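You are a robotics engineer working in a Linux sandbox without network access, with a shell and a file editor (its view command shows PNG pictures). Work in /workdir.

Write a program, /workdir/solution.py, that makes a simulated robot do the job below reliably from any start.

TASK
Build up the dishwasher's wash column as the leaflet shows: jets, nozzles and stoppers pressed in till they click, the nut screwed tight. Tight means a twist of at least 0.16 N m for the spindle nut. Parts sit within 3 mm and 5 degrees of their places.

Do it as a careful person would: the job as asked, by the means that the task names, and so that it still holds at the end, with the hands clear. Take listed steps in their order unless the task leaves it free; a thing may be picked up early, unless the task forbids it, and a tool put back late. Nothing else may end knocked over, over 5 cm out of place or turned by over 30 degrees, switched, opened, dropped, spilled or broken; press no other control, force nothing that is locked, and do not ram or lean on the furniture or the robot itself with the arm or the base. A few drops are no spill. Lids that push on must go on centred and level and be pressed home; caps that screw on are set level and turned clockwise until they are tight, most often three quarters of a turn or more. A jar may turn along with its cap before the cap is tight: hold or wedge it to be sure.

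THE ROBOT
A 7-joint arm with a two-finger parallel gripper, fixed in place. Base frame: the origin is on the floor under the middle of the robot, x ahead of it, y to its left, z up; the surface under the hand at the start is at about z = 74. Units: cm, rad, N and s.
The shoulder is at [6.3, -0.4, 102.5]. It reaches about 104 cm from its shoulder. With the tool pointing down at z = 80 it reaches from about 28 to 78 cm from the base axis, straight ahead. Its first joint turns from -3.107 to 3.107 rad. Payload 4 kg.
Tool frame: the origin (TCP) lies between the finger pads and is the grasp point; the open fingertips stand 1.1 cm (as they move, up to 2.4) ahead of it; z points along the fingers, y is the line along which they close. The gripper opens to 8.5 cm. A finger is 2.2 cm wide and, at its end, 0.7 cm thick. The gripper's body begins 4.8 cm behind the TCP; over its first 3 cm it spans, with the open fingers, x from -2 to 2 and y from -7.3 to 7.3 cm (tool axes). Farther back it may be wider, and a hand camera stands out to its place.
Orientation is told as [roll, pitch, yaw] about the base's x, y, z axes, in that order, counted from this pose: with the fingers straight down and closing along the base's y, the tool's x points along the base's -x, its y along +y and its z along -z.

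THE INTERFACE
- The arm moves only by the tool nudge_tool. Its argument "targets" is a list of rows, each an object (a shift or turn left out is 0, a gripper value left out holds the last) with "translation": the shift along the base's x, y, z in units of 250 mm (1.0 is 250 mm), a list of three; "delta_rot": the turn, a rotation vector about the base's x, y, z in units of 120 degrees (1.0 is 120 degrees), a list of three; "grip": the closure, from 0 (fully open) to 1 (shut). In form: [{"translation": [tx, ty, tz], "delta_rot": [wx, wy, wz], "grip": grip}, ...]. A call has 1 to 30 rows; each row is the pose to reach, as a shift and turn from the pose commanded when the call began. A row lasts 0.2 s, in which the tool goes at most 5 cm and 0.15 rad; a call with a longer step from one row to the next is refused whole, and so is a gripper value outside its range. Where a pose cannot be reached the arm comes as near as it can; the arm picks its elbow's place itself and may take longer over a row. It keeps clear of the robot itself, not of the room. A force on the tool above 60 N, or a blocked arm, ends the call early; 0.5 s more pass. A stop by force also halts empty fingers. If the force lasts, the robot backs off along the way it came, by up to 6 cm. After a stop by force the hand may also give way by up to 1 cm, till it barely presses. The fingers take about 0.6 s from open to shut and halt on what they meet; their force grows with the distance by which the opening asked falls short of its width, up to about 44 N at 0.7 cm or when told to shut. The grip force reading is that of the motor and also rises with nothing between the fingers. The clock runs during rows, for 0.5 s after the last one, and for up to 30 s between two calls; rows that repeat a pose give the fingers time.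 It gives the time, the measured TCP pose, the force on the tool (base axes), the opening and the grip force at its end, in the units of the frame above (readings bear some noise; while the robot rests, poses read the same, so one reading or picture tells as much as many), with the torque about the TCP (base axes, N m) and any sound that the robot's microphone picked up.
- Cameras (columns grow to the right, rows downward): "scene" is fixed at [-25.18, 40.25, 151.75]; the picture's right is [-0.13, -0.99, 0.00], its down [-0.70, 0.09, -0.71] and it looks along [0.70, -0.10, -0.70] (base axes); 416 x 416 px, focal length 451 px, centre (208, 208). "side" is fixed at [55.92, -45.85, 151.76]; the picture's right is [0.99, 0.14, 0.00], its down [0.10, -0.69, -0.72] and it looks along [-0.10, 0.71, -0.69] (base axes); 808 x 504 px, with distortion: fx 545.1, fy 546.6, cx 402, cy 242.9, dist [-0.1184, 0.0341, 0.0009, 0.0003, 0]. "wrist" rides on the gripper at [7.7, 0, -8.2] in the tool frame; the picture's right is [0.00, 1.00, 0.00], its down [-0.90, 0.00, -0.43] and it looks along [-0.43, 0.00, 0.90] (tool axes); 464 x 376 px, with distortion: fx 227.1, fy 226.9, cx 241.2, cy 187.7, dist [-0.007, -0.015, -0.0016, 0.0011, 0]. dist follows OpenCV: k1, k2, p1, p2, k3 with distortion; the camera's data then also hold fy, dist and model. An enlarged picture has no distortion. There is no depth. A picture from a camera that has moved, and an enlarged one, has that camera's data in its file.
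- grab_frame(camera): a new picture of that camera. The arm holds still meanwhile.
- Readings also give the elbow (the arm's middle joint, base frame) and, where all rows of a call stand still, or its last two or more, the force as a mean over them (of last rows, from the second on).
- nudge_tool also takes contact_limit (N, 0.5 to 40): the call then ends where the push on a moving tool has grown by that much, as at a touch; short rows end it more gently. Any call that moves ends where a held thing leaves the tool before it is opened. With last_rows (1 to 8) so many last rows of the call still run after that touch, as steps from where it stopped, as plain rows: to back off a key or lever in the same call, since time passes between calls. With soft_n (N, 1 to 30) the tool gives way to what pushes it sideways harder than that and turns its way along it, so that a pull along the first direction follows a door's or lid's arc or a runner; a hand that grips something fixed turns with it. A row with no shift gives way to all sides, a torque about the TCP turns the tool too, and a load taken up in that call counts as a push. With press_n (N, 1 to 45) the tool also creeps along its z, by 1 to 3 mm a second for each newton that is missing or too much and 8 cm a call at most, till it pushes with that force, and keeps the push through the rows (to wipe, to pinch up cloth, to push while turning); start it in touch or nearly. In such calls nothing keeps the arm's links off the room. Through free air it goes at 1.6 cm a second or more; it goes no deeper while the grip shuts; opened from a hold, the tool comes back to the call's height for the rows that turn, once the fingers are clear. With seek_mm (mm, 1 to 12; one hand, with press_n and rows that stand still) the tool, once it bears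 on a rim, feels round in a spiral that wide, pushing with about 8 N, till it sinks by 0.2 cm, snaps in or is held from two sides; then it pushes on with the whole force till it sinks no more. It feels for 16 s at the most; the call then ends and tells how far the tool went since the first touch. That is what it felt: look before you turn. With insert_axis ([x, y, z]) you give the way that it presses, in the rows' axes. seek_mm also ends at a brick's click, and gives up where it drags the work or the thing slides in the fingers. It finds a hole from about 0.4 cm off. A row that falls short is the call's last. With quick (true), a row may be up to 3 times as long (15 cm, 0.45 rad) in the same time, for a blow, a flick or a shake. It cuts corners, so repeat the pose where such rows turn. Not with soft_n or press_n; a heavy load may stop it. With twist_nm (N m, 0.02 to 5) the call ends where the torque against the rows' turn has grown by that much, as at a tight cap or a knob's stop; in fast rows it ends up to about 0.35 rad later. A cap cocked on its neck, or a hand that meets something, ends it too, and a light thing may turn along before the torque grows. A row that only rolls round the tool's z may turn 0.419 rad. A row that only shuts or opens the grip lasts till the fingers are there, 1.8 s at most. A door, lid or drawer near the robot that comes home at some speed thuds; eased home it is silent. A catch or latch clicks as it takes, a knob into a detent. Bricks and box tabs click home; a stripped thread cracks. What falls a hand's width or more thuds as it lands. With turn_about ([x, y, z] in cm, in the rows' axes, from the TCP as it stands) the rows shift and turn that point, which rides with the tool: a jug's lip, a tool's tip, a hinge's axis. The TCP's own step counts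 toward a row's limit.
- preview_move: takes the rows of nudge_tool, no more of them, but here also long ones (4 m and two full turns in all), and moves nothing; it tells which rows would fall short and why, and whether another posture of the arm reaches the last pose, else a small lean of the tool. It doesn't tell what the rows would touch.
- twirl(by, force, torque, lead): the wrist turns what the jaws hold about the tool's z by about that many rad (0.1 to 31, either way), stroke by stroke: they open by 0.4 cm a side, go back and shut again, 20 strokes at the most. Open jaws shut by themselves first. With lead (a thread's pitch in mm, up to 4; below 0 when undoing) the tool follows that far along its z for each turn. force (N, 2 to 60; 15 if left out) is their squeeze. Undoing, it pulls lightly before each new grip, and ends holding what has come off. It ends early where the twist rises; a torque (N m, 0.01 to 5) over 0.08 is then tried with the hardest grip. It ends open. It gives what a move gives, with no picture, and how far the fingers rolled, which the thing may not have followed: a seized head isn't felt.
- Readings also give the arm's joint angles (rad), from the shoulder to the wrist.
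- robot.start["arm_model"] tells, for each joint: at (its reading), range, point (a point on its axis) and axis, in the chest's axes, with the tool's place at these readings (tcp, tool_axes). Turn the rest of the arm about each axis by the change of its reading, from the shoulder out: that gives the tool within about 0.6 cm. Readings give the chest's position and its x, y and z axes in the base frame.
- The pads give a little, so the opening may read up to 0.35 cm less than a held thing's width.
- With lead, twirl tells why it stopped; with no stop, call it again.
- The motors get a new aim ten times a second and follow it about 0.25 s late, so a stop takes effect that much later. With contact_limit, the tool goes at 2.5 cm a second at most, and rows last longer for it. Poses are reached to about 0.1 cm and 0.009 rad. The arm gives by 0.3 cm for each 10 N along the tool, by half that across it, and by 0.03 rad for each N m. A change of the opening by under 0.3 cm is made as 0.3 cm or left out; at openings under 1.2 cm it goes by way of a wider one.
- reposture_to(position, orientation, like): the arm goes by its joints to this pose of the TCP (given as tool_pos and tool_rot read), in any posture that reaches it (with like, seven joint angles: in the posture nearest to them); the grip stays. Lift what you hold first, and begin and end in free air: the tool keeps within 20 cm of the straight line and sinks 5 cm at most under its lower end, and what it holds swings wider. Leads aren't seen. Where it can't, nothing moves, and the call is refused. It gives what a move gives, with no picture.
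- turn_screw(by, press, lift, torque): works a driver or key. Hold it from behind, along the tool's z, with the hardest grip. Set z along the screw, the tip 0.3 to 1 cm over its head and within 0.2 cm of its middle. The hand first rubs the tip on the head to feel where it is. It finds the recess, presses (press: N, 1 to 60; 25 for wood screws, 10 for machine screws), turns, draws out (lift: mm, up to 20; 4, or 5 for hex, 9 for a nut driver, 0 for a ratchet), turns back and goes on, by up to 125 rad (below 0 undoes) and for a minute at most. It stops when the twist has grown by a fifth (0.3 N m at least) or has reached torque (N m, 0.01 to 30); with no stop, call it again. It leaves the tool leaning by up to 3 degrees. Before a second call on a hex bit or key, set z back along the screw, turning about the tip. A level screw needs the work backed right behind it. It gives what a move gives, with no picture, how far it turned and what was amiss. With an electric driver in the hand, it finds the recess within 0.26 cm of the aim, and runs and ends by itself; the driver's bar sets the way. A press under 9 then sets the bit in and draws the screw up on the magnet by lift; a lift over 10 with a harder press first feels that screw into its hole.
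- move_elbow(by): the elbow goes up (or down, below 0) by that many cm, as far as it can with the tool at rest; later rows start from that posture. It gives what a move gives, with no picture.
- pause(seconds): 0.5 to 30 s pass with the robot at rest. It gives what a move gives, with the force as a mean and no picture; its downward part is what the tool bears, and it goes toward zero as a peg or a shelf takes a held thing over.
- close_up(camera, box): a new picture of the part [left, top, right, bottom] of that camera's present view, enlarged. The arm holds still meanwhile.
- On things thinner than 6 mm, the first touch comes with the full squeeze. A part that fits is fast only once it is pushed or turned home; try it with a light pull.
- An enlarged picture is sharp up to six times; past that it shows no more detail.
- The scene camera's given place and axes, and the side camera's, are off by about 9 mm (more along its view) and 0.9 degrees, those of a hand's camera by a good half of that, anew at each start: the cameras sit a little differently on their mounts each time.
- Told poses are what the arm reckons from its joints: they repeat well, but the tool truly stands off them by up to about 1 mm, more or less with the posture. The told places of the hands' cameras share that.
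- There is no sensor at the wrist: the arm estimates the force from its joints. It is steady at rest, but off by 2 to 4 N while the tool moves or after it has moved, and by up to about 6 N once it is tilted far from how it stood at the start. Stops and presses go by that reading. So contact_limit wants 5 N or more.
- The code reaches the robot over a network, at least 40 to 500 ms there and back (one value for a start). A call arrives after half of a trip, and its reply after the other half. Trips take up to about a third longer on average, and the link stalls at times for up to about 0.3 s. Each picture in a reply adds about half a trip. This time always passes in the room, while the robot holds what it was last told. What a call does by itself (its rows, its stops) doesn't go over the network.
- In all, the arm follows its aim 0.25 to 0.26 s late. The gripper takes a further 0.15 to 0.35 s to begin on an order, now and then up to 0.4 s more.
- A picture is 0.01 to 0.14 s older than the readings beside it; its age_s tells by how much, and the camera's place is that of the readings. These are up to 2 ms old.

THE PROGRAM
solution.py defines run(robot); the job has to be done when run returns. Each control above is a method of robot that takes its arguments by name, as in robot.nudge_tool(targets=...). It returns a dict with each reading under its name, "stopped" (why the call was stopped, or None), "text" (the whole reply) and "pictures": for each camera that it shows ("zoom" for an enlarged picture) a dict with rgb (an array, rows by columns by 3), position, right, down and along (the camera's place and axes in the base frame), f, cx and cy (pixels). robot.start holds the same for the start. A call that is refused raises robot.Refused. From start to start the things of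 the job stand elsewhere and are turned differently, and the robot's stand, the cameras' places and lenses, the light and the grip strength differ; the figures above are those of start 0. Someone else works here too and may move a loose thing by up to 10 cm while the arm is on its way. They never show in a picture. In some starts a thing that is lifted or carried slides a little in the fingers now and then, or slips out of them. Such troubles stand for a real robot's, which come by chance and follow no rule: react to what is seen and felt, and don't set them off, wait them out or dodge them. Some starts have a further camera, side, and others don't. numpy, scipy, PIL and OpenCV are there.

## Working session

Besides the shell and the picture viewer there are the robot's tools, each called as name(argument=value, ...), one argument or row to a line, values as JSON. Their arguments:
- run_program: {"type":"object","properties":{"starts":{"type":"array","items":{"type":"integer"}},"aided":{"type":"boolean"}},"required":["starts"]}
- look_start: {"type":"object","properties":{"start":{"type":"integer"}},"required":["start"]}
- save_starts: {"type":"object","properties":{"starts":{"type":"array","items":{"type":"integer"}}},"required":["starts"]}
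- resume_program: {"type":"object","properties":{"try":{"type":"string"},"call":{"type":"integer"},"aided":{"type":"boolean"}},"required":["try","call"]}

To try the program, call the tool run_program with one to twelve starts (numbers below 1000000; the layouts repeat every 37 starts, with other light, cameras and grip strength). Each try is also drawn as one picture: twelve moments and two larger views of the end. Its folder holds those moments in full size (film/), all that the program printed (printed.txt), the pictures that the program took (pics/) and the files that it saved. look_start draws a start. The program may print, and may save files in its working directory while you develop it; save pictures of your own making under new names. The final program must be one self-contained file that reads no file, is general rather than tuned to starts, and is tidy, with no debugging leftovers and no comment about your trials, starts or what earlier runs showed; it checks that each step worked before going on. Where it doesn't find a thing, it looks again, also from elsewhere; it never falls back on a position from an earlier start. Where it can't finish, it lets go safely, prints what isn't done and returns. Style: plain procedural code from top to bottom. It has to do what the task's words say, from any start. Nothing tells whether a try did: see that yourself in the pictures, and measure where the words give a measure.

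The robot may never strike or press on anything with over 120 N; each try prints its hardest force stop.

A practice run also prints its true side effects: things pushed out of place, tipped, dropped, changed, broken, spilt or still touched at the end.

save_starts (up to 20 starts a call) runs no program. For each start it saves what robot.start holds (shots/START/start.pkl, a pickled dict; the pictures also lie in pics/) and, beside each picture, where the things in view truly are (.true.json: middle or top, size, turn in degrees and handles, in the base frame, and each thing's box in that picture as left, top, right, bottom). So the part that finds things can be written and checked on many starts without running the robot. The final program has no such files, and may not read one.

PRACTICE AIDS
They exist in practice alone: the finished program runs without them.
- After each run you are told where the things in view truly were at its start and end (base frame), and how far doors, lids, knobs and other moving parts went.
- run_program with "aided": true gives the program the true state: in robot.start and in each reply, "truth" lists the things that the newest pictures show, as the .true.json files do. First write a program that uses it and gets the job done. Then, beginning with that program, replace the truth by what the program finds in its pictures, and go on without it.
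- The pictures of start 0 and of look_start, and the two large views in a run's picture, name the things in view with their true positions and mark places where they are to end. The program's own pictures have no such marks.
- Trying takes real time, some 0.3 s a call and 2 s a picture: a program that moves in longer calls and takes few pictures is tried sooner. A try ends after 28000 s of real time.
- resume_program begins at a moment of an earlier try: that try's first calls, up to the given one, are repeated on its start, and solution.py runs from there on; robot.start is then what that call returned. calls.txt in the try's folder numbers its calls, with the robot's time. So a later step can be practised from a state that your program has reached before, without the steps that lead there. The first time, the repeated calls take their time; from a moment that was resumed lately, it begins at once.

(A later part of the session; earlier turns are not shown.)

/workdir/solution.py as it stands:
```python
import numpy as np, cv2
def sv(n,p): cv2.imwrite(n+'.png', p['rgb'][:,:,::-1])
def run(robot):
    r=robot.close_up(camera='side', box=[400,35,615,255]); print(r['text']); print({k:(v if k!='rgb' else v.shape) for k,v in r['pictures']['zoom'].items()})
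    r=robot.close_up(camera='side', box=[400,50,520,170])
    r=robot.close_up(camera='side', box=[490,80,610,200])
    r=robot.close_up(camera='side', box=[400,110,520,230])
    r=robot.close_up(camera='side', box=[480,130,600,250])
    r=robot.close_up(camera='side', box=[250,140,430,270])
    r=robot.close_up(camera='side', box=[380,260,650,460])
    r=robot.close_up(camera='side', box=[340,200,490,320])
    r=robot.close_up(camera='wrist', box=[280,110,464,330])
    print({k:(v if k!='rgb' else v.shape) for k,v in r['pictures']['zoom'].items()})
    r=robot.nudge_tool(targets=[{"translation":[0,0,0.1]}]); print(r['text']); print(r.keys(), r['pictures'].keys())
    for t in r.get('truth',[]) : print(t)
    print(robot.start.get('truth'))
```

View /workdir/runs/002_start0/pics/001_zoom.png

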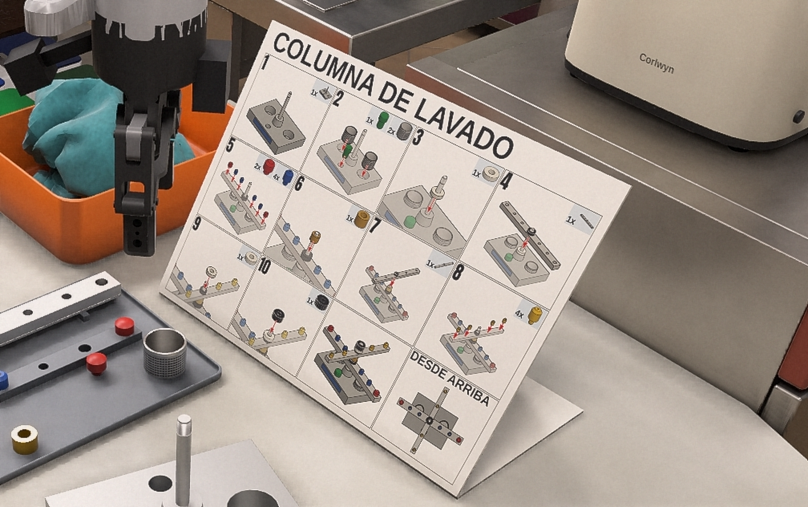

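View /workdir/runs/002_start0/pics/002_zoom.png

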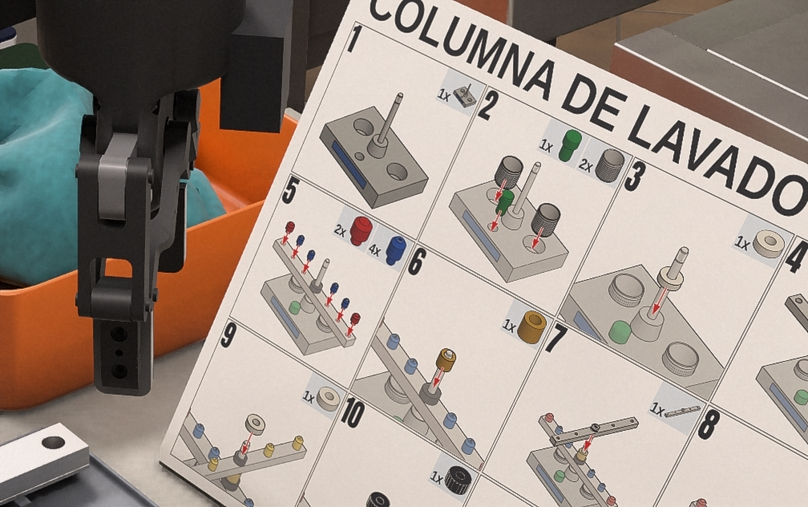

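View /workdir/runs/002_start0/pics/006_zoom.png

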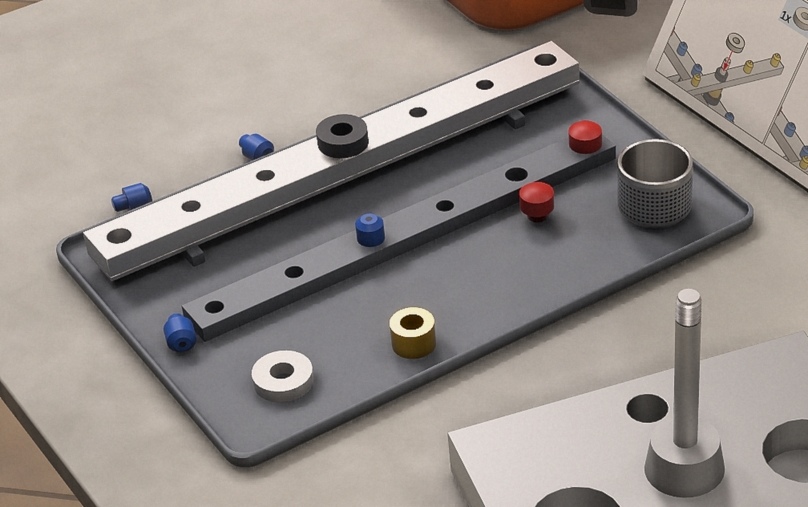

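View /workdir/runs/002_start0/pics/007_zoom.png

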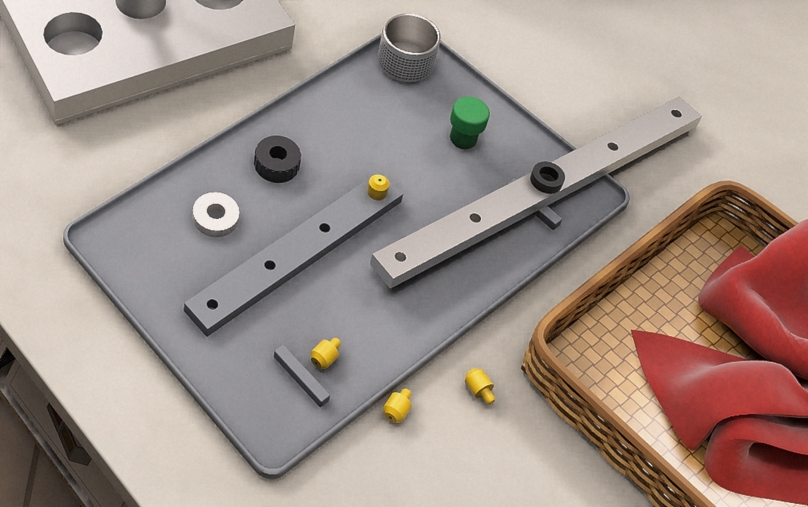

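View /workdir/runs/002_start0/film.png

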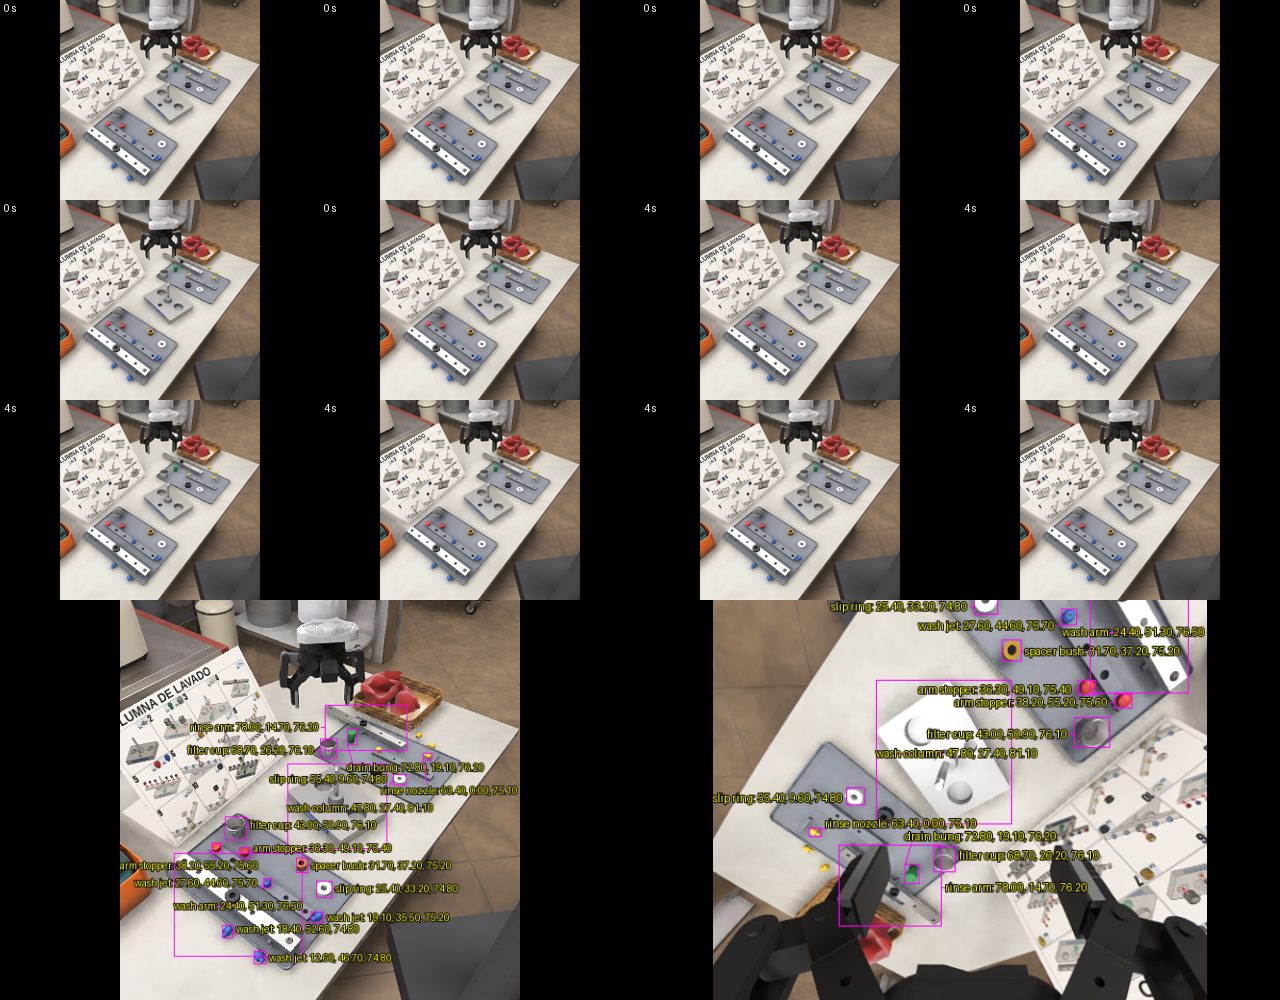

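View /workdir/runs/002_start0/pics/003_zoom.png

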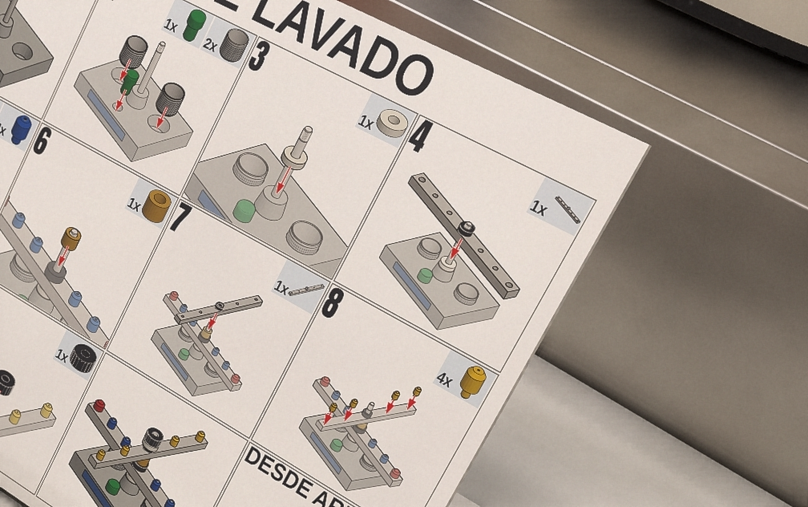

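View /workdir/runs/002_start0/pics/004_zoom.png

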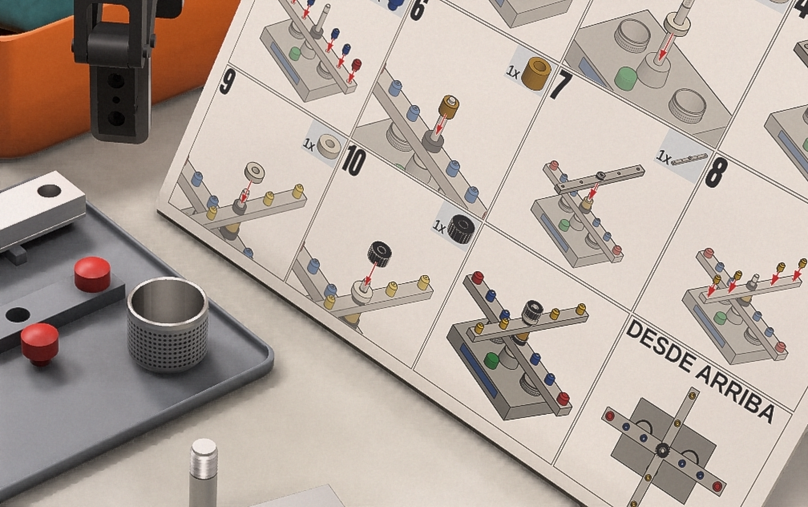

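View /workdir/runs/002_start0/pics/005_zoom.png

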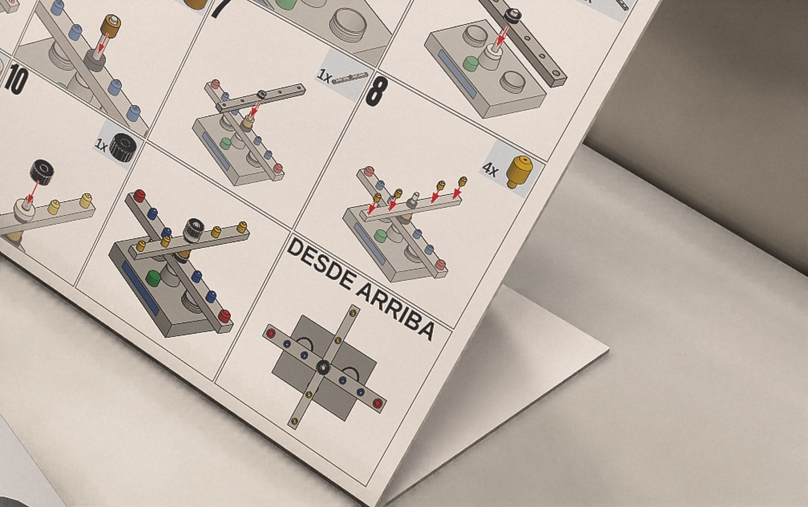

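View /workdir/runs/002_start0/pics/008_zoom.png

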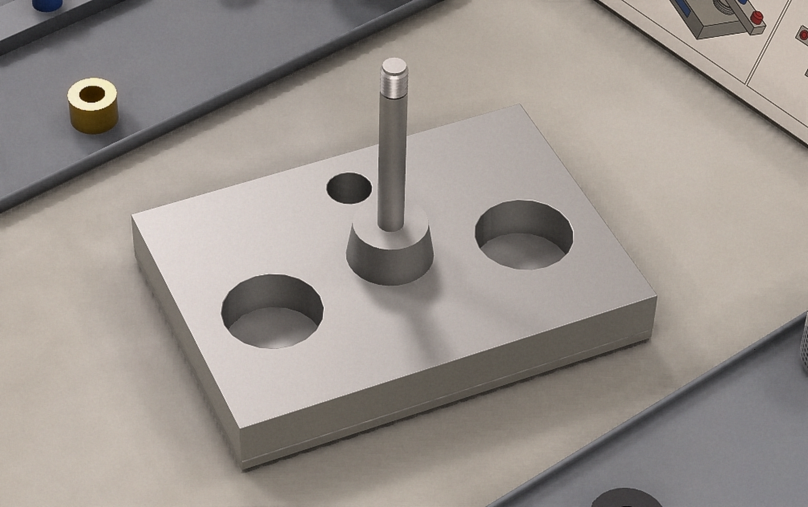

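```bash
cd /workdir; python3 - <<'E'
import json,glob
for i in range(20):
    seen={}
    for f in glob.glob(f'shots/{i}/pics/*.true.json'):
        for t in json.load(open(f))['things']:
            seen[(t['name'],tuple(t['centre']))]=t
    print('---',i,len(seen))
    for k,t in sorted(seen.items()):
        if i<3 or t['name'] in('wash column',) or (t['tilt']>0 and 'jet' not in t['name'] and 'nozzle' not in t['name']):
            print(t['name'],t['centre'],t['size'],t['yaw'],t['tilt'],t['foot_top_z'], {a:b for a,b in t.items() if a not in ('name','centre','size','yaw','tilt','foot_top_z','box')})
E
```

```text
--- 0 16
arm stopper [36.3, 49.1, 75.4] [2.0, 2.0, 2.1] 53.0 0 [74.4, 76.5] {}
arm stopper [38.2, 55.2, 75.6] [2.0, 2.0, 2.1] -45.0 0 [74.6, 76.7] {}
drain bung [72.8, 19.1, 76.2] [2.6, 2.6, 3.6] -45.0 0 [74.4, 78.0] {}
filter cup [43.0, 50.9, 76.1] [4.3, 4.3, 3.4] -135.0 0 [74.4, 77.8] {}
filter cup [68.7, 26.2, 76.1] [4.3, 4.3, 3.4] 156.0 0 [74.4, 77.8] {}
rinse arm [78.0, 14.7, 76.2] [29.0, 2.2, 2.0] -142.0 2 [74.7, 77.7] {}
rinse nozzle [63.4, 0.0, 75.1] [1.4, 1.4, 2.2] 143.0 90 [74.3, 75.9] {}
slip ring [25.4, 33.2, 74.8] [3.2, 3.0, 0.8] -45.0 0 [74.4, 75.2] {}
slip ring [55.4, 9.6, 74.8] [3.2, 3.0, 0.8] 82.0 0 [74.4, 75.2] {}
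spacer bush [31.7, 37.2, 75.2] [2.4, 2.3, 1.6] 13.0 0 [74.4, 76.0] {}
wash arm [24.4, 51.3, 76.5] [32.0, 3.0, 2.6] 45.0 0 [75.2, 77.8] {}
wash column [47.8, 27.4, 81.1] [20.0, 14.0, 14.3] -149.0 0 [74.0, 88.3] {}
wash jet [12.6, 46.7, 74.8] [1.6, 1.6, 2.2] 125.0 90 [73.9, 75.7] {}
wash jet [18.4, 52.6, 74.8] [1.6, 1.6, 2.2] -125.0 90 [74.0, 75.6] {}
wash jet [19.1, 35.5, 75.2] [1.6, 1.6, 2.2] 27.0 90 [74.3, 76.1] {}
wash jet [27.6, 44.6, 75.7] [1.6, 1.6, 2.2] -45.0 0 [74.6, 76.8] {}
--- 1 16
arm stopper [38.2, 48.1, 75.6] [2.0, 2.0, 2.1] -45.0 0 [74.6, 76.7] {}
arm stopper [39.2, 53.0, 75.4] [2.0, 2.0, 2.1] -35.0 0 [74.4, 76.5] {}
drain bung [74.1, 10.8, 76.2] [2.6, 2.6, 3.6] -72.0 0 [74.4, 78.0] {}
filter cup [48.5, 47.7, 76.1] [4.3, 4.3, 3.4] 87.0 0 [74.4, 77.8] {}
filter cup [74.7, 20.6, 76.1] [4.3, 4.3, 3.4] -180.0 0 [74.4, 77.8] {}
rinse arm [78.1, 2.8, 76.1] [29.0, 2.2, 2.0] -136.0 6 [75.0, 77.2] {}
rinse nozzle [60.3, -3.8, 75.1] [1.4, 1.4, 2.2] 139.0 90 [74.4, 75.8] {}
slip ring [29.0, 29.7, 74.8] [3.2, 3.0, 0.8] -45.0 0 [74.4, 75.2] {}
slip ring [61.4, 5.1, 74.8] [3.2, 3.0, 0.8] 122.0 0 [74.4, 75.2] {}
spacer bush [31.6, 35.0, 75.2] [2.4, 2.3, 1.6] -93.0 0 [74.4, 76.0] {}
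wash arm [27.9, 47.7, 76.5] [32.0, 3.0, 2.6] 45.0 0 [75.2, 77.8] {}
wash column [47.3, 18.9, 81.1] [20.0, 14.0, 14.3] -126.0 0 [74.0, 88.3] {}
wash jet [19.3, 28.7, 74.8] [1.6, 1.6, 2.2] 170.0 90 [73.9, 75.7] {}
wash jet [21.3, 32.1, 75.2] [1.6, 1.6, 2.2] 23.0 90 [74.4, 76.0] {}
wash jet [26.3, 60.9, 74.8] [1.6, 1.6, 2.2] 164.0 90 [74.0, 75.6] {}
wash jet [30.1, 57.4, 74.8] [1.6, 1.6, 2.2] -27.0 90 [74.0, 75.6] {}
--- 2 16
arm stopper [27.4, 73.7, 75.0] [2.0, 2.0, 2.1] 105.0 180 [74.0, 76.1] {}
arm stopper [41.7, 65.8, 75.6] [2.0, 2.0, 2.1] -45.0 0 [74.6, 76.7] {}
drain bung [74.7, 28.5, 76.2] [2.6, 2.6, 3.6] -89.0 0 [74.4, 78.0] {}
filter cup [41.5, 53.5, 76.1] [4.3, 4.3, 3.4] -12.0 0 [74.4, 77.8] {}
filter cup [67.0, 30.6, 76.1] [4.3, 4.3, 3.4] 43.0 0 [74.4, 77.8] {}
rinse arm [73.2, 16.6, 76.2] [29.0, 2.2, 2.0] 45.0 0 [75.2, 77.2] {}
rinse nozzle [64.3, 14.5, 75.1] [1.4, 1.4, 2.2] -85.0 90 [74.3, 75.9] {}
slip ring [32.7, 51.7, 74.8] [3.2, 3.0, 0.8] 144.0 0 [74.4, 75.2] {}
slip ring [66.2, 11.8, 74.8] [3.2, 3.0, 0.8] -63.0 0 [74.4, 75.2] {}
spacer bush [40.5, 45.7, 74.8] [2.4, 2.3, 1.6] 153.0 0 [74.0, 75.6] {}
wash arm [27.9, 61.9, 76.5] [32.0, 3.0, 2.6] 45.0 0 [75.2, 77.8] {}
wash column [50.6, 39.4, 81.1] [20.0, 14.0, 14.3] 58.0 0 [74.0, 88.3] {}
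wash jet [17.1, 68.4, 74.8] [1.6, 1.6, 2.2] -135.0 90 [74.0, 75.6] {}
wash jet [18.2, 44.8, 74.8] [1.6, 1.6, 2.2] -88.0 90 [74.0, 75.6] {}
wash jet [24.9, 45.0, 75.2] [1.6, 1.6, 2.2] 67.0 90 [74.1, 76.3] {}
wash jet [26.8, 67.9, 74.8] [1.6, 1.6, 2.2] 5.0 90 [74.0, 75.6] {}
--- 3 16
arm stopper [23.8, 55.9, 75.0] [2.0, 2.0, 2.1] -124.0 180 [74.0, 76.1] {}
wash column [52.5, 29.3, 81.1] [20.0, 14.0, 14.3] -42.0 0 [74.0, 88.3] {}
--- 4 16
wash arm [30.9, 71.9, 76.4] [32.0, 3.0, 2.6] 43.0 2 [74.6, 78.2] {}
wash column [42.2, 37.5, 81.1] [20.0, 14.0, 14.3] -62.0 0 [74.0, 88.3] {}
--- 5 16
wash column [53.8, 29.6, 81.1] [20.0, 14.0, 14.3] -44.0 0 [74.0, 88.3] {}
--- 6 16
wash column [50.8, 36.9, 81.1] [20.0, 14.0, 14.3] -48.0 0 [74.0, 88.3] {}
--- 7 16
wash column [51.0, 30.4, 81.1] [20.0, 14.0, 14.3] -38.0 0 [74.0, 88.3] {}
--- 8 16
arm stopper [30.2, 59.2, 75.4] [2.0, 2.0, 2.1] 48.0 90 [74.0, 76.7] {}
wash column [42.7, 30.8, 81.1] [20.0, 14.0, 14.3] 145.0 0 [74.0, 88.3] {}
--- 9 16
wash column [40.9, 28.9, 81.1] [20.0, 14.0, 14.3] -85.0 0 [74.0, 88.3] {}
--- 10 16
wash column [53.3, 28.2, 81.1] [20.0, 14.0, 14.3] 12.0 0 [74.0, 88.3] {}
--- 11 16
wash column [49.3, 38.3, 81.1] [20.0, 14.0, 14.3] 87.0 0 [74.0, 88.3] {}
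--- 12 16
arm stopper [44.4, 57.3, 75.5] [2.0, 2.0, 2.1] -68.0 9 [74.3, 76.8] {}
wash column [58.7, 30.5, 81.1] [20.0, 14.0, 14.3] -43.0 0 [74.0, 88.3] {}
--- 13 16
wash column [51.3, 25.8, 81.1] [20.0, 14.0, 14.3] -45.0 0 [74.0, 88.3] {}
--- 14 16
wash column [41.7, 31.3, 81.1] [20.0, 14.0, 14.3] -146.0 0 [74.0, 88.3] {}
--- 15 16
wash column [41.9, 23.6, 81.1] [20.0, 14.0, 14.3] 120.0 0 [74.0, 88.3] {}
--- 16 16
arm stopper [36.7, 63.6, 75.5] [2.0, 2.0, 2.1] 45.0 9 [74.3, 76.7] {}
wash column [45.8, 33.4, 81.1] [20.0, 14.0, 14.3] -48.0 0 [74.0, 88.3] {}
--- 17 16
wash column [39.2, 33.6, 81.1] [20.0, 14.0, 14.3] 15.0 0 [74.0, 88.3] {}
--- 18 16
wash column [47.2, 38.4, 81.1] [20.0, 14.0, 14.3] -50.0 0 [74.0, 88.3] {}
--- 19 16
wash column [49.5, -23.0, 81.1] [20.0, 14.0, 14.3] -90.0 0 [74.0, 88.3] {}
```

View /workdir/m_scene1.png

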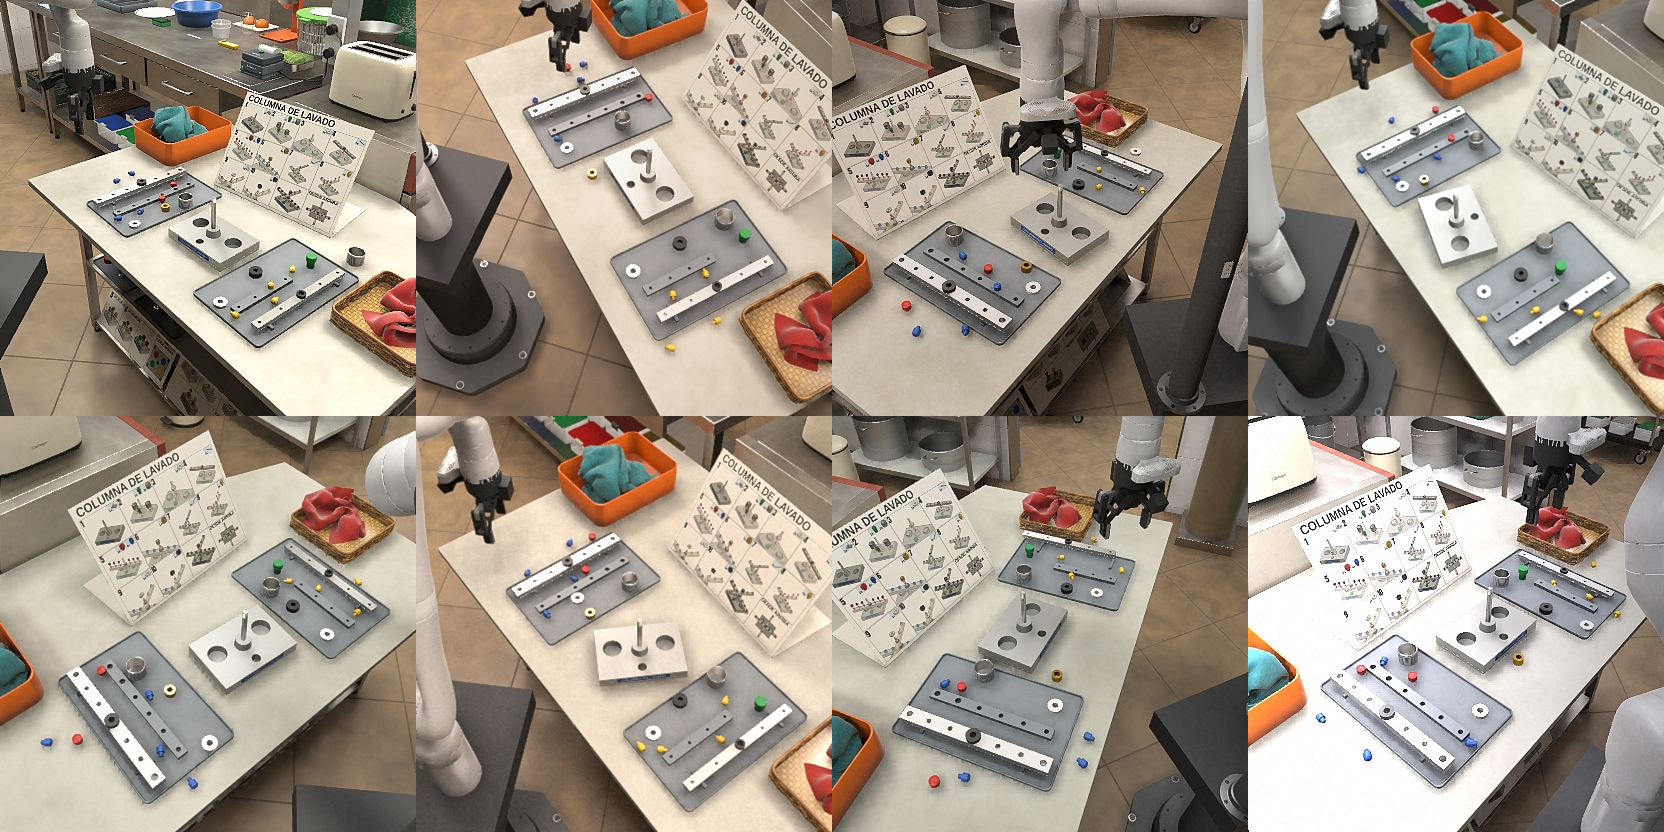

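```bash
mkdir -p /workdir/dev; cd /workdir/dev; cat > base.py <<'E'
import numpy as np, cv2, pickle, time
from scipy.spatial.transform import Rotation as Rot
R0 = np.diag([-1., 1., -1.])
S = {}
LOG = []
def note(r):
    if 'tool_pos' in r:
        S['r'] = r
        S['p'] = np.array(r['tool_pos'], float)
        S['R'] = Rot.from_euler('xyz', r['tool_rot']).as_matrix() @ R0
    return r
def init(robot):
    S['robot'] = robot
    note(robot.start)
def call(name, **kw):
    return note(getattr(S['robot'], name)(**kw))
def orient(yaw, lean=0.):
    return Rot.from_euler('z', yaw).as_matrix() @ Rot.from_euler('y', lean).as_matrix() @ R0
def brief(r, tag=''):
    print(tag, 't', r['t'], 'p', r['tool_pos'], 'rot', r['tool_rot'], 'F', r['force'], 'T', r['ft_torque'], 'w', r['width'], r['grip_force'], 'stop', r['stopped'], {k: v for k, v in r.items() if 'sound' in k or 'hear' in k})
def move(p=None, R=None, grip=None, step=4.0, turn=0.14, hold=0, **kw):
    p = S['p'] if p is None else np.array(p, float)
    R = S['R'] if R is None else R
    d = p - S['p']
    w = Rot.from_matrix(R @ S['R'].T).as_rotvec()
    n = max(1, int(np.ceil(max(np.linalg.norm(d) / step, np.linalg.norm(w) / turn))))
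    fr = list(np.arange(1, n + 1) / n) + [1.] * hold
    done = 0.
    while fr:
        rows = []
        for f in fr[:30]:
            row = {'translation': list(d * (f - done) / 25), 'delta_rot': list(w * (f - done) / np.radians(120))}
            if grip is not None: row['grip'] = grip
            rows.append(row)
        r = call('nudge_tool', targets=rows, **kw)
        done = fr[:30][-1]; fr = fr[30:]
        if r['stopped']: break
    return r
def grip(g, n=1):
    return call('nudge_tool', targets=[{'grip': g}] * n)
def keep(tag, pic):
    d = dict(pic); d['tag'] = tag; d['p'] = S['p']; d['R'] = S['R']; d['width'] = S['r']['width']; d['q'] = S['r']['joint angles']
    LOG.append(d)
    return d
def frame(cam='wrist', tag=''):
    return keep(tag, call('grab_frame', camera=cam)['pictures'][cam])
def proj(pic, P):
    P = np.asarray(P, float) - pic['position']
    z = P @ pic['along']
    return np.stack([pic['cx'] + pic['f'] * (P @ pic['right']) / z, pic['cy'] + pic['f'] * (P @ pic['down']) / z], -1)
def wrist_now():
    w = S['w0']
    return dict(position=S['p'] + S['R'] @ w['t'], right=S['R'] @ w['M'][:, 0], down=S['R'] @ w['M'][:, 1], along=S['R'] @ w['M'][:, 2], f=w['f'], cx=w['cx'], cy=w['cy'], size=w['size'])
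def setup(robot):
    init(robot)
    pics = robot.start.get('pictures', {})
    w = pics['wrist'] if 'wrist' in pics else frame()
    S['w0'] = dict(t=S['R'].T @ (w['position'] - S['p']), M=S['R'].T @ np.stack([w['right'], w['down'], w['along']], 1), f=w['f'], cx=w['cx'], cy=w['cy'], size=w['rgb'].shape[1::-1])
    for c in ('scene', 'side'):
        if c in pics: S[c] = dict(pics[c], size=pics[c]['rgb'].shape[1::-1])
def zoom(P, z=6., cam='wrist', tag=''):
    c = wrist_now() if cam == 'wrist' else S[cam]
    u, v = proj(c, P)
    W, H = c['size']
    a, b = W / z / 2, H / z / 2
    u = np.clip(u, a, W - a); v = np.clip(v, b, H - b)
    r = call('close_up', camera=cam, box=[float(u - a), float(v - b), float(u + a), float(v + b)])
    return keep(tag, r['pictures']['zoom'])
def dump():
    pickle.dump([{k: v for k, v in d.items()} for d in LOG], open('log.pkl', 'wb'))
E
cat > e1.py <<'E'
def run(robot):
    setup(robot)
    print(S['w0'])
    c=np.array([47.8,27.4,0]); az=np.arctan2(c[1],c[0])
    frame(tag='start')
    # views of base
    for yaw in [az, az+np.pi/2, az+np.pi, az+4.2]:
        R=orient(yaw)
        p=c+[0,0,97]-R[:,0]*4
        brief(move(p,R)); print('  err',S['p']-p, S['r']['joint angles']); brief(move(p,R)); print('  err',S['p']-p)
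        frame(tag='base'); zoom(c+[0,0,77],2.2,tag='basez'); zoom(c+[0,0,88.3],6,tag='spindle')
    move(None,orient(az+2.2)); move(None,orient(az))
    R=orient(az)
    for name,P in [('jetup',[27.6,44.6,75.7]),('jet',[19.1,35.5,75.2]),('stop',[36.3,49.1,75.4]),('ring',[25.4,33.2,74.8]),('bush',[31.7,37.2,75.2]),('cup',[43,50.9,76.1]),('noz',[63.4,0,75.1]),('bung',[72.8,19.1,76.2])]:
        P=np.array(P); R=orient(np.arctan2(P[1],P[0]))
        move([S['p'][0],S['p'][1],95]); move([P[0],P[1],95],R)
        p=np.array([P[0],P[1],83])-R[:,0]*7.7
        brief(move(p,R),name); zoom(P,6 if name!='cup' else 4,tag=name+'_top')
        p=np.array([P[0],P[1],82])
        brief(move(p,R),name); zoom(P,6 if name!='cup' else 4,tag=name+'_obl')
    move([S['p'][0],S['p'][1],95]); move([58,5,90],orient(0.14))
    for g in [0,0.8,1]:
        brief(grip(g)); frame(tag='fingers'); zoom(S['p']+[0,0,5],5,'side',tag='gside')
    zoom(S['p']+[0,0,8],3,'side',tag='gside')
    move(None,orient(0.14+np.pi/2))
    for g in [1,0.8,0.5,0]:
        brief(grip(g)); zoom(S['p']+[0,0,3],5,'side',tag='gside')
    print(S['r']['text'])
    dump()
E
cat base.py e1.py > ../solution.py
```

```text
(no output)
```

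run_program(
  starts=[0],
)

```text
start 0: the program ran to its end; ended at 105 s after 92 calls; force stops 0; side effects: none; picture: runs/003_start0/film.png
truly, at the start (base frame, cm): wash column middle [47.8, 27.4, 81.1], turned -149.0 degrees; filter cup middle [43.0, 50.9, 76.1], turned -135.0 degrees; filter cup middle [68.7, 26.2, 76.1], turned 156.0 degrees; drain bung middle [72.8, 19.1, 76.2], turned -45.0 degrees; slip ring middle [25.4, 33.2, 74.8], turned -45.0 degrees; slip ring middle [55.4, 9.6, 74.8], turned 82.0 degrees; spacer bush middle [31.7, 37.2, 75.2], turned 13.0 degrees; wash arm middle [24.4, 51.3, 76.5], turned 45.0 degrees; rinse arm middle [78.0, 14.7, 76.2], turned -142.0 degrees; wash jet middle [12.6, 46.7, 74.8], turned 125.0 degrees; wash jet middle [19.1, 35.5, 75.2], turned 27.0 degrees; wash jet middle [27.6, 44.6, 75.7], turned -45.0 degrees; wash jet middle [18.4, 52.6, 74.8], turned -125.0 degrees; arm stopper middle [36.3, 49.1, 75.4], turned 53.0 degrees; arm stopper middle [38.2, 55.2, 75.6], turned -45.0 degrees; rinse nozzle middle [63.4, 0.0, 75.1], turned 143.0 degrees
truly, at the end (base frame, cm): wash column middle [47.8, 27.4, 81.1], turned -149.0 degrees; filter cup middle [43.0, 50.9, 76.1], turned -135.0 degrees; filter cup middle [68.7, 26.2, 76.1], turned 156.0 degrees; drain bung middle [72.8, 19.1, 76.2], turned -45.0 degrees; slip ring middle [25.4, 33.2, 74.8], turned -45.0 degrees; slip ring middle [55.4, 9.6, 74.8], turned 82.0 degrees; spacer bush middle [31.7, 37.2, 75.2], turned 13.0 degrees; wash arm middle [24.4, 51.3, 76.5], turned 45.0 degrees; rinse arm middle [78.0, 14.7, 76.2], turned -142.0 degrees; wash jet middle [12.6, 46.7, 74.8], turned 125.0 degrees; wash jet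 middle [19.1, 35.5, 75.2], turned 27.0 degrees; wash jet middle [27.6, 44.6, 75.7], turned -45.0 degrees; wash jet middle [18.4, 52.6, 74.8], turned -125.0 degrees; arm stopper middle [36.3, 49.1, 75.4], turned 53.0 degrees; arm stopper middle [38.2, 55.2, 75.6], turned -45.0 degrees; rinse nozzle middle [63.4, 0.0, 75.1], turned 143.0 degrees
.4, 0.9] T [0.09, -0.03, -0.08] w 8.5 0.1 stop None {}
ring t 50.9 p [25.31, 33.19, 82.1] rot [0.0, -0.002, 0.916] F [1.4, -0.8, 0.5] T [0.1, 0.17, -0.05] w 8.5 0.0 stop None {}
bush t 56.1 p [36.79, 43.05, 82.91] rot [-0.002, -0.002, 0.859] F [0.6, -0.4, 0.3] T [-0.06, -0.03, 0.03] w 8.5 0.1 stop None {}
bush t 58.2 p [31.72, 37.18, 81.94] rot [0.0, -0.002, 0.869] F [1.0, 0.3, 0.4] T [0.01, 0.1, 0.02] w 8.5 0.1 stop None {}
cup t 63.3 p [47.95, 56.85, 83.09] rot [-0.005, -0.005, 0.867] F [-0.2, 0.0, 2.2] T [-0.07, -0.13, -0.1] w 8.5 0.1 stop None {}
cup t 64.8 p [42.96, 50.81, 81.96] rot [0.005, -0.007, 0.869] F [0.3, 0.2, 0.5] T [-0.2, -0.07, -0.17] w 8.5 0.1 stop None {}
noz t 72.3 p [71.14, 0.06, 83.04] rot [-0.003, -0.001, 0.002] F [0.0, 0.5, 0.4] T [-0.15, -0.1, -0.06] w 8.5 0.0 stop None {}
noz t 74.5 p [63.39, -0.06, 82.03] rot [-0.003, -0.003, 0.002] F [1.6, -0.8, 0.5] T [0.12, 0.09, -0.12] w 8.5 0.2 stop None {}
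bung t 82.1 p [73.27, 19.26, 93.89] rot [0.0, -0.005, 0.253] F [-0.1, 0.4, 1.2] T [-0.07, -0.17, -0.08] w 8.5 0.0 stop None {}
bung t 83.7 p [72.82, 19.11, 82.03] rot [0.005, -0.004, 0.255] F [-0.1, 0.0, 1.2] T [-0.09, -0.11, -0.16] w 8.5 0.1 stop None {}
 t 89.6 p [58.02, 4.98, 90.01] rot [0.002, 0.002, 0.141] F [0.5, 0.2, -0.6] T [-0.04, -0.04, -0.06] w 8.5 0.0 stop None {}
 t 91.9 p [58.02, 4.99, 90.01] rot [0.002, 0.002, 0.141] F [0.7, 0.0, -0.6] T [0.0, -0.02, -0.05] w 1.68 0.1 stop None {}
 t 94.0 p [58.02, 4.99, 90.01] rot [0.002, 0.002, 0.141] F [0.6, 0.1, -0.6] T [-0.02, -0.03, -0.05] w 0.0 35.2 stop None {}
 t 98.9 p [58.05, 4.94, 90.01] rot [-0.003, -0.002, 1.716] F [0.5, -0.6, 0.8] T [0.0, -0.04, -0.1] w 0.0 35.5 stop None {}
 t 100.3 p [58.05, 4.94, 90.01] rot [-0.003, -0.002, 1.716] F [0.7, -0.6, 0.7] T [0.0, -0.02, -0.09] w 1.68 0.0 stop None {}
 t 101.9 p [58.05, 4.95, 90.01] rot [-0.003, -0.002, 1.716] F [0.7, -0.6, 0.6] T [0.0, -0.03, -0.11] w 4.29 0.1 stop None {}
 t 104.2 p [58.05, 4.94, 90.01] rot [-0.003, -0.002, 1.716] F [0.7, -0.7, 0.7] T [0.01, -0.02, -0.1] w 8.5 0.0 stop None {}
t: 104.2
tool_pos: [58.05, 4.94, 90.01]
tool_rot: [-0.003, -0.002, 1.716]
force: [0.7, -0.7, 0.7]
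mean force: [0.62, -0.53, 0.77]
ft_torque: [0.01, -0.02, -0.1]
width: 8.5
grip_force: 0.0
joint angles: [0.754, 1.026, 1.435, 1.485, -1.019, 1.499, -0.754]
elbow: [33.2, 24.11, 123.7]
joints allow a turn about the tool's z of: [2.443, -5.411]
chest position: [0.01, 0.01, 102.48]
chest axes: [[1.0, 0.0, 0.0], [0.0, 1.0, 0.0], [0.0, 0.0, 1.0]]
```

```bash
cd /workdir; ls runs/003_start0; head -c 6000 runs/003_start0/printed.txt; cat > dev/mont.py <<'E'
import sys,pickle,cv2,numpy as np,glob
def mont(ims,cols,out,labels=None,scale=1):
    ims=[cv2.resize(i,None,fx=scale,fy=scale,interpolation=cv2.INTER_AREA if scale<1 else cv2.INTER_CUBIC) if scale!=1 else i for i in ims]
    h=max(i.shape[0] for i in ims); w=max(i.shape[1] for i in ims)
    rows=(len(ims)+cols-1)//cols
    M=np.zeros((h*rows,w*cols,3),np.uint8)
    for k,i in enumerate(ims):
        if i.ndim==2: i=np.dstack([i]*3)
        i=np.ascontiguousarray(i).copy()
        if labels: cv2.putText(i,str(labels[k]),(3,14),0,0.5,(0,0,0),3); cv2.putText(i,str(labels[k]),(3,14),0,0.5,(255,255,0),1)
        M[k//cols*h:k//cols*h+i.shape[0],k%cols*w:k%cols*w+i.shape[1]]=i
    cv2.imwrite(out,M[:,:,::-1])
if __name__=='__main__':
    run=glob.glob('/workdir/runs/%03d_*'%int(sys.argv[1]))[0]
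    L=pickle.load(open(run+'/log.pkl','rb'))
    idx=eval(sys.argv[2]) if len(sys.argv)>2 else range(len(L))
    cols=int(sys.argv[3]) if len(sys.argv)>3 else 4
    sc=float(sys.argv[4]) if len(sys.argv)>4 else 1
    print(len(L),[(i,d['tag']) for i,d in enumerate(L)] if len(L)<70 else '')
    mont([L[i]['rgb'] for i in idx],cols,'/workdir/m.png',[f"{i} {L[i]['tag']}" for i in idx],sc)
E
python3 dev/mont.py 3 "range(1,13)" 3; cp m.png m1.png; python3 dev/mont.py 3 "range(13,29)" 4
```

```text
calls.txt
film
film.png
log.pkl
pics
printed.txt
solution.py
{'t': array([ 7.65352933,  0.05533991, -8.19532344]), 'M': array([[-1.60259626e-03, -9.03158390e-01, -4.29296477e-01],
       [ 9.99998800e-01, -1.90459860e-03,  5.37797775e-04],
       [-1.29679740e-03, -4.29294543e-01,  9.03160399e-01]]), 'f': 227.1, 'cx': 241.2, 'cy': 187.7, 'size': (464, 376)}
 t 1.7 p [51.32, 29.35, 97.01] rot [0.007, 0.002, 0.522] F [-0.7, -1.2, 0.3] T [0.03, -0.22, -0.06] w 8.5 0.0 stop None {}
  err [ 0.04971122 -0.03924503  0.01      ] [0.487, 0.614, -0.147, 1.255, 0.082, 1.281, 3.032]
 t 2.6 p [51.27, 29.38, 96.98] rot [-0.007, -0.001, 0.518] F [1.1, -0.1, 0.5] T [-0.11, 0.07, -0.04] w 8.5 0.0 stop None {}
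  err [-0.00028878 -0.00924503 -0.02      ]
 t 6.2 p [48.0, 30.27, 96.97] rot [-0.003, 0.0, 1.444] F [1.7, 0.3, 0.7] T [0.0, 0.1, -0.03] w 8.5 0.0 stop None {}
  err [ 2.18924503 -0.60028878 -0.03      ] [0.101, 1.335, -2.014, 1.333, 1.429, 2.049, 3.063]
 t 7.1 p [47.84, 30.32, 96.97] rot [-0.003, 0.002, 1.446] F [0.5, -1.2, -0.1] T [0.21, -0.06, 0.02] w 8.5 0.1 stop None {}
  err [ 2.02924503 -0.55028878 -0.03      ]
 t 8.8 p [47.74, 30.23, 96.95] rot [-0.003, 0.002, 1.454] F [-0.2, 0.3, -0.6] T [-0.04, -0.17, 0.03] w 8.5 0.0 stop None {}
  err [ 3.41028878  4.81924503 -0.05      ] [0.099, 1.333, -2.012, 1.342, 1.422, 2.049, 3.065]
 t 9.7 p [47.65, 30.23, 96.85] rot [-0.003, 0.002, 1.454] F [0.0, 0.9, -0.3] T [-0.09, -0.14, 0.02] w 8.5 0.1 stop None {}
  err [ 3.32028878  4.81924503 -0.15      ]
 t 15.7 p [47.78, 23.38, 97.04] rot [-0.004, -0.004, -1.559] F [0.5, -1.0, 1.1] T [0.1, 0.03, -0.05] w 8.5 0.0 stop None {}
  err [-0.05243115 -0.02013147  0.04      ] [-0.143, 0.815, -1.286, 1.47, 0.78, 1.44, 0.426]
 t 16.6 p [47.88, 23.46, 97.02] rot [-0.003, -0.004, -1.566] F [0.1, 0.1, 0.2] T [-0.14, -0.05, -0.05] w 8.5 0.1 stop None {}
  err [0.04756885 0.05986853 0.02      ]
jetup t 29.9 p [31.65, 51.22, 83.0] rot [0.0, 0.0, 1.016] F [0.6, -1.9, 0.6] T [0.26, -0.03, 0.02] w 8.5 0.1 stop None {}
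jetup t 31.3 p [27.59, 44.61, 82.02] rot [0.004, -0.005, 1.016] F [0.9, -0.7, 0.3] T [-0.01, 0.04, -0.03] w 8.5 0.0 stop None {}
jet t 36.3 p [22.73, 42.32, 82.88] rot [0.0, 0.007, 1.075] F [0.7, -1.0, 1.7] T [0.04, 0.05, 0.09] w 8.5 0.1 stop None {}
jet t 37.7 p [19.07, 35.45, 82.01] rot [-0.003, -0.005, 1.08] F [1.3, 0.2, -0.7] T [-0.09, 0.04, -0.03] w 8.5 0.1 stop None {}
stop t 42.8 p [40.92, 55.3, 83.09] rot [-0.002, -0.003, 0.932] F [0.2, -0.7, 1.6] T [0.1, -0.07, -0.06] w 8.5 0.1 stop None {}
stop t 44.4 p [36.14, 49.05, 82.03] rot [-0.002, -0.007, 0.934] F [1.0, -0.2, -0.5] T [-0.01, -0.01, -0.01] w 8.5 0.0 stop None {}
ring t 49.6 p [30.13, 39.34, 82.97] rot [0.005, 0.007, 0.918] F [1.1, -0.4, 0.9] T [0.09, -0.03, -0.08] w 8.5 0.1 stop None {}
ring t 50.9 p [25.31, 33.19, 82.1] rot [0.0, -0.002, 0.916] F [1.4, -0.8, 0.5] T [0.1, 0.17, -0.05] w 8.5 0.0 stop None {}
bush t 56.1 p [36.79, 43.05, 82.91] rot [-0.002, -0.002, 0.859] F [0.6, -0.4, 0.3] T [-0.06, -0.03, 0.03] w 8.5 0.1 stop None {}
bush t 58.2 p [31.72, 37.18, 81.94] rot [0.0, -0.002, 0.869] F [1.0, 0.3, 0.4] T [0.01, 0.1, 0.02] w 8.5 0.1 stop None {}
cup t 63.3 p [47.95, 56.85, 83.09] rot [-0.005, -0.005, 0.867] F [-0.2, 0.0, 2.2] T [-0.07, -0.13, -0.1] w 8.5 0.1 stop None {}
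cup t 64.8 p [42.96, 50.81, 81.96] rot [0.005, -0.007, 0.869] F [0.3, 0.2, 0.5] T [-0.2, -0.07, -0.17] w 8.5 0.1 stop None {}
noz t 72.3 p [71.14, 0.06, 83.04] rot [-0.003, -0.001, 0.002] F [0.0, 0.5, 0.4] T [-0.15, -0.1, -0.06] w 8.5 0.0 stop None {}
noz t 74.5 p [63.39, -0.06, 82.03] rot [-0.003, -0.003, 0.002] F [1.6, -0.8, 0.5] T [0.12, 0.09, -0.12] w 8.5 0.2 stop None {}
bung t 82.1 p [73.27, 19.26, 93.89] rot [0.0, -0.005, 0.253] F [-0.1, 0.4, 1.2] T [-0.07, -0.17, -0.08] w 8.5 0.0 stop None {}
bung t 83.7 p [72.82, 19.11, 82.03] rot [0.005, -0.004, 0.255] F [-0.1, 0.0, 1.2] T [-0.09, -0.11, -0.16] w 8.5 0.1 stop None {}
 t 89.6 p [58.02, 4.98, 90.01] rot [0.002, 0.002, 0.141] F [0.5, 0.2, -0.6] T [-0.04, -0.04, -0.06] w 8.5 0.0 stop None {}
 t 91.9 p [58.02, 4.99, 90.01] rot [0.002, 0.002, 0.141] F [0.7, 0.0, -0.6] T [0.0, -0.02, -0.05] w 1.68 0.1 stop None {}
 t 94.0 p [58.02, 4.99, 90.01] rot [0.002, 0.002, 0.141] F [0.6, 0.1, -0.6] T [-0.02, -0.03, -0.05] w 0.0 35.2 stop None {}
 t 98.9 p [58.05, 4.94, 90.01] rot [-0.003, -0.002, 1.716] F [0.5, -0.6, 0.8] T [0.0, -0.04, -0.1] w 0.0 35.5 stop None {}
 t 100.3 p [58.05, 4.94, 90.01] rot [-0.003, -0.002, 1.716] F [0.7, -0.6, 0.7] T [0.0, -0.02, -0.09] w 1.68 0.0 stop None {}
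 t 101.9 p [58.05, 4.95, 90.01] rot [-0.003, -0.002, 1.716] F [0.7, -0.6, 0.6] T [0.0, -0.03, -0.11] w 4.29 0.1 stop None {}
 t 104.2 p [58.05, 4.94, 90.01] rot [-0.003, -0.002, 1.716] F [0.7, -0.7, 0.7] T [0.01, -0.02, -0.1] w 8.5 0.0 stop None {}
t: 104.2
tool_pos: [58.05, 4.94, 90.01]
tool_rot: [-0.003, -0.002, 1.716]
force: [0.7, -0.7, 0.7]
mean force: [0.62, -0.53, 0.77]
ft_torque: [0.01, -0.02, -0.1]
width: 8.5
grip_force: 0.0
joint angles: [0.754, 1.026, 1.435, 1.485, -1.019, 1.499, -0.754]
elbow: [33.2, 24.11, 123.7]
joints allow a turn about the tool's z of: [2.443, -5.411]
chest position: [0.01, 0.01, 102.48]
chest axes: [[1.0, 0.0, 0.0], [0.0, 1.0, 0.0], [0.0, 0.0, 1.0]]
40 [(0, 'start'), (1, 'base'), (2, 'basez'), (3, 'spindle'), (4, 'base'), (5, 'basez'), (6, 'spindle'), (7, 'base'), (8, 'basez'), (9, 'spindle'), (10, 'base'), (11, 'basez'), (12, 'spindle'), (13, 'jetup_top'), (14, 'jetup_obl'), (15, 'jet_top'), (16, 'jet_obl'), (17, 'stop_top'), (18, 'stop_obl'), (19, 'ring_top'), (20, 'ring_obl'), (21, 'bush_top'), (22, 'bush_obl'), (23, 'cup_top'), (24, 'cup_obl'), (25, 'noz_top'), (26, 'noz_obl'), (27, 'bung_top'), (28, 'bung_obl'), (29, 'fingers'), (30, 'gside'), (31, 'fingers'), (32, 'gside'), (33, 'fingers'), (34, 'gside'), (35, 'gside'), (36, 'gside'), (37, 'gside'), (38, 'gside'), (39, 'gside')]
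40 [(0, 'start'), (1, 'base'), (2, 'basez'), (3, 'spindle'), (4, 'base'), (5, 'basez'), (6, 'spindle'), (7, 'base'), (8, 'basez'), (9, 'spindle'), (10, 'base'), (11, 'basez'), (12, 'spindle'), (13, 'jetup_top'), (14, 'jetup_obl'), (15, 'jet_top'), (16, 'jet_obl'), (17, 'stop_top'), (18, 'stop_obl'), (19, 'ring_top'), (20, 'ring_obl'), (21, 'bush_top'), (22, 'bush_obl'), (23, 'cup_top'), (24, 'cup_obl'), (25, 'noz_top'), (26, 'noz_obl'), (27, 'bung_top'), (28, 'bung_obl'), (29, 'fingers'), (30, 'gside'), (31, 'fingers'), (32, 'gside'), (33, 'fingers'), (34, 'gside'), (35, 'gside'), (36, 'gside'), (37, 'gside'), (38, 'gside'), (39, 'gside')]
```

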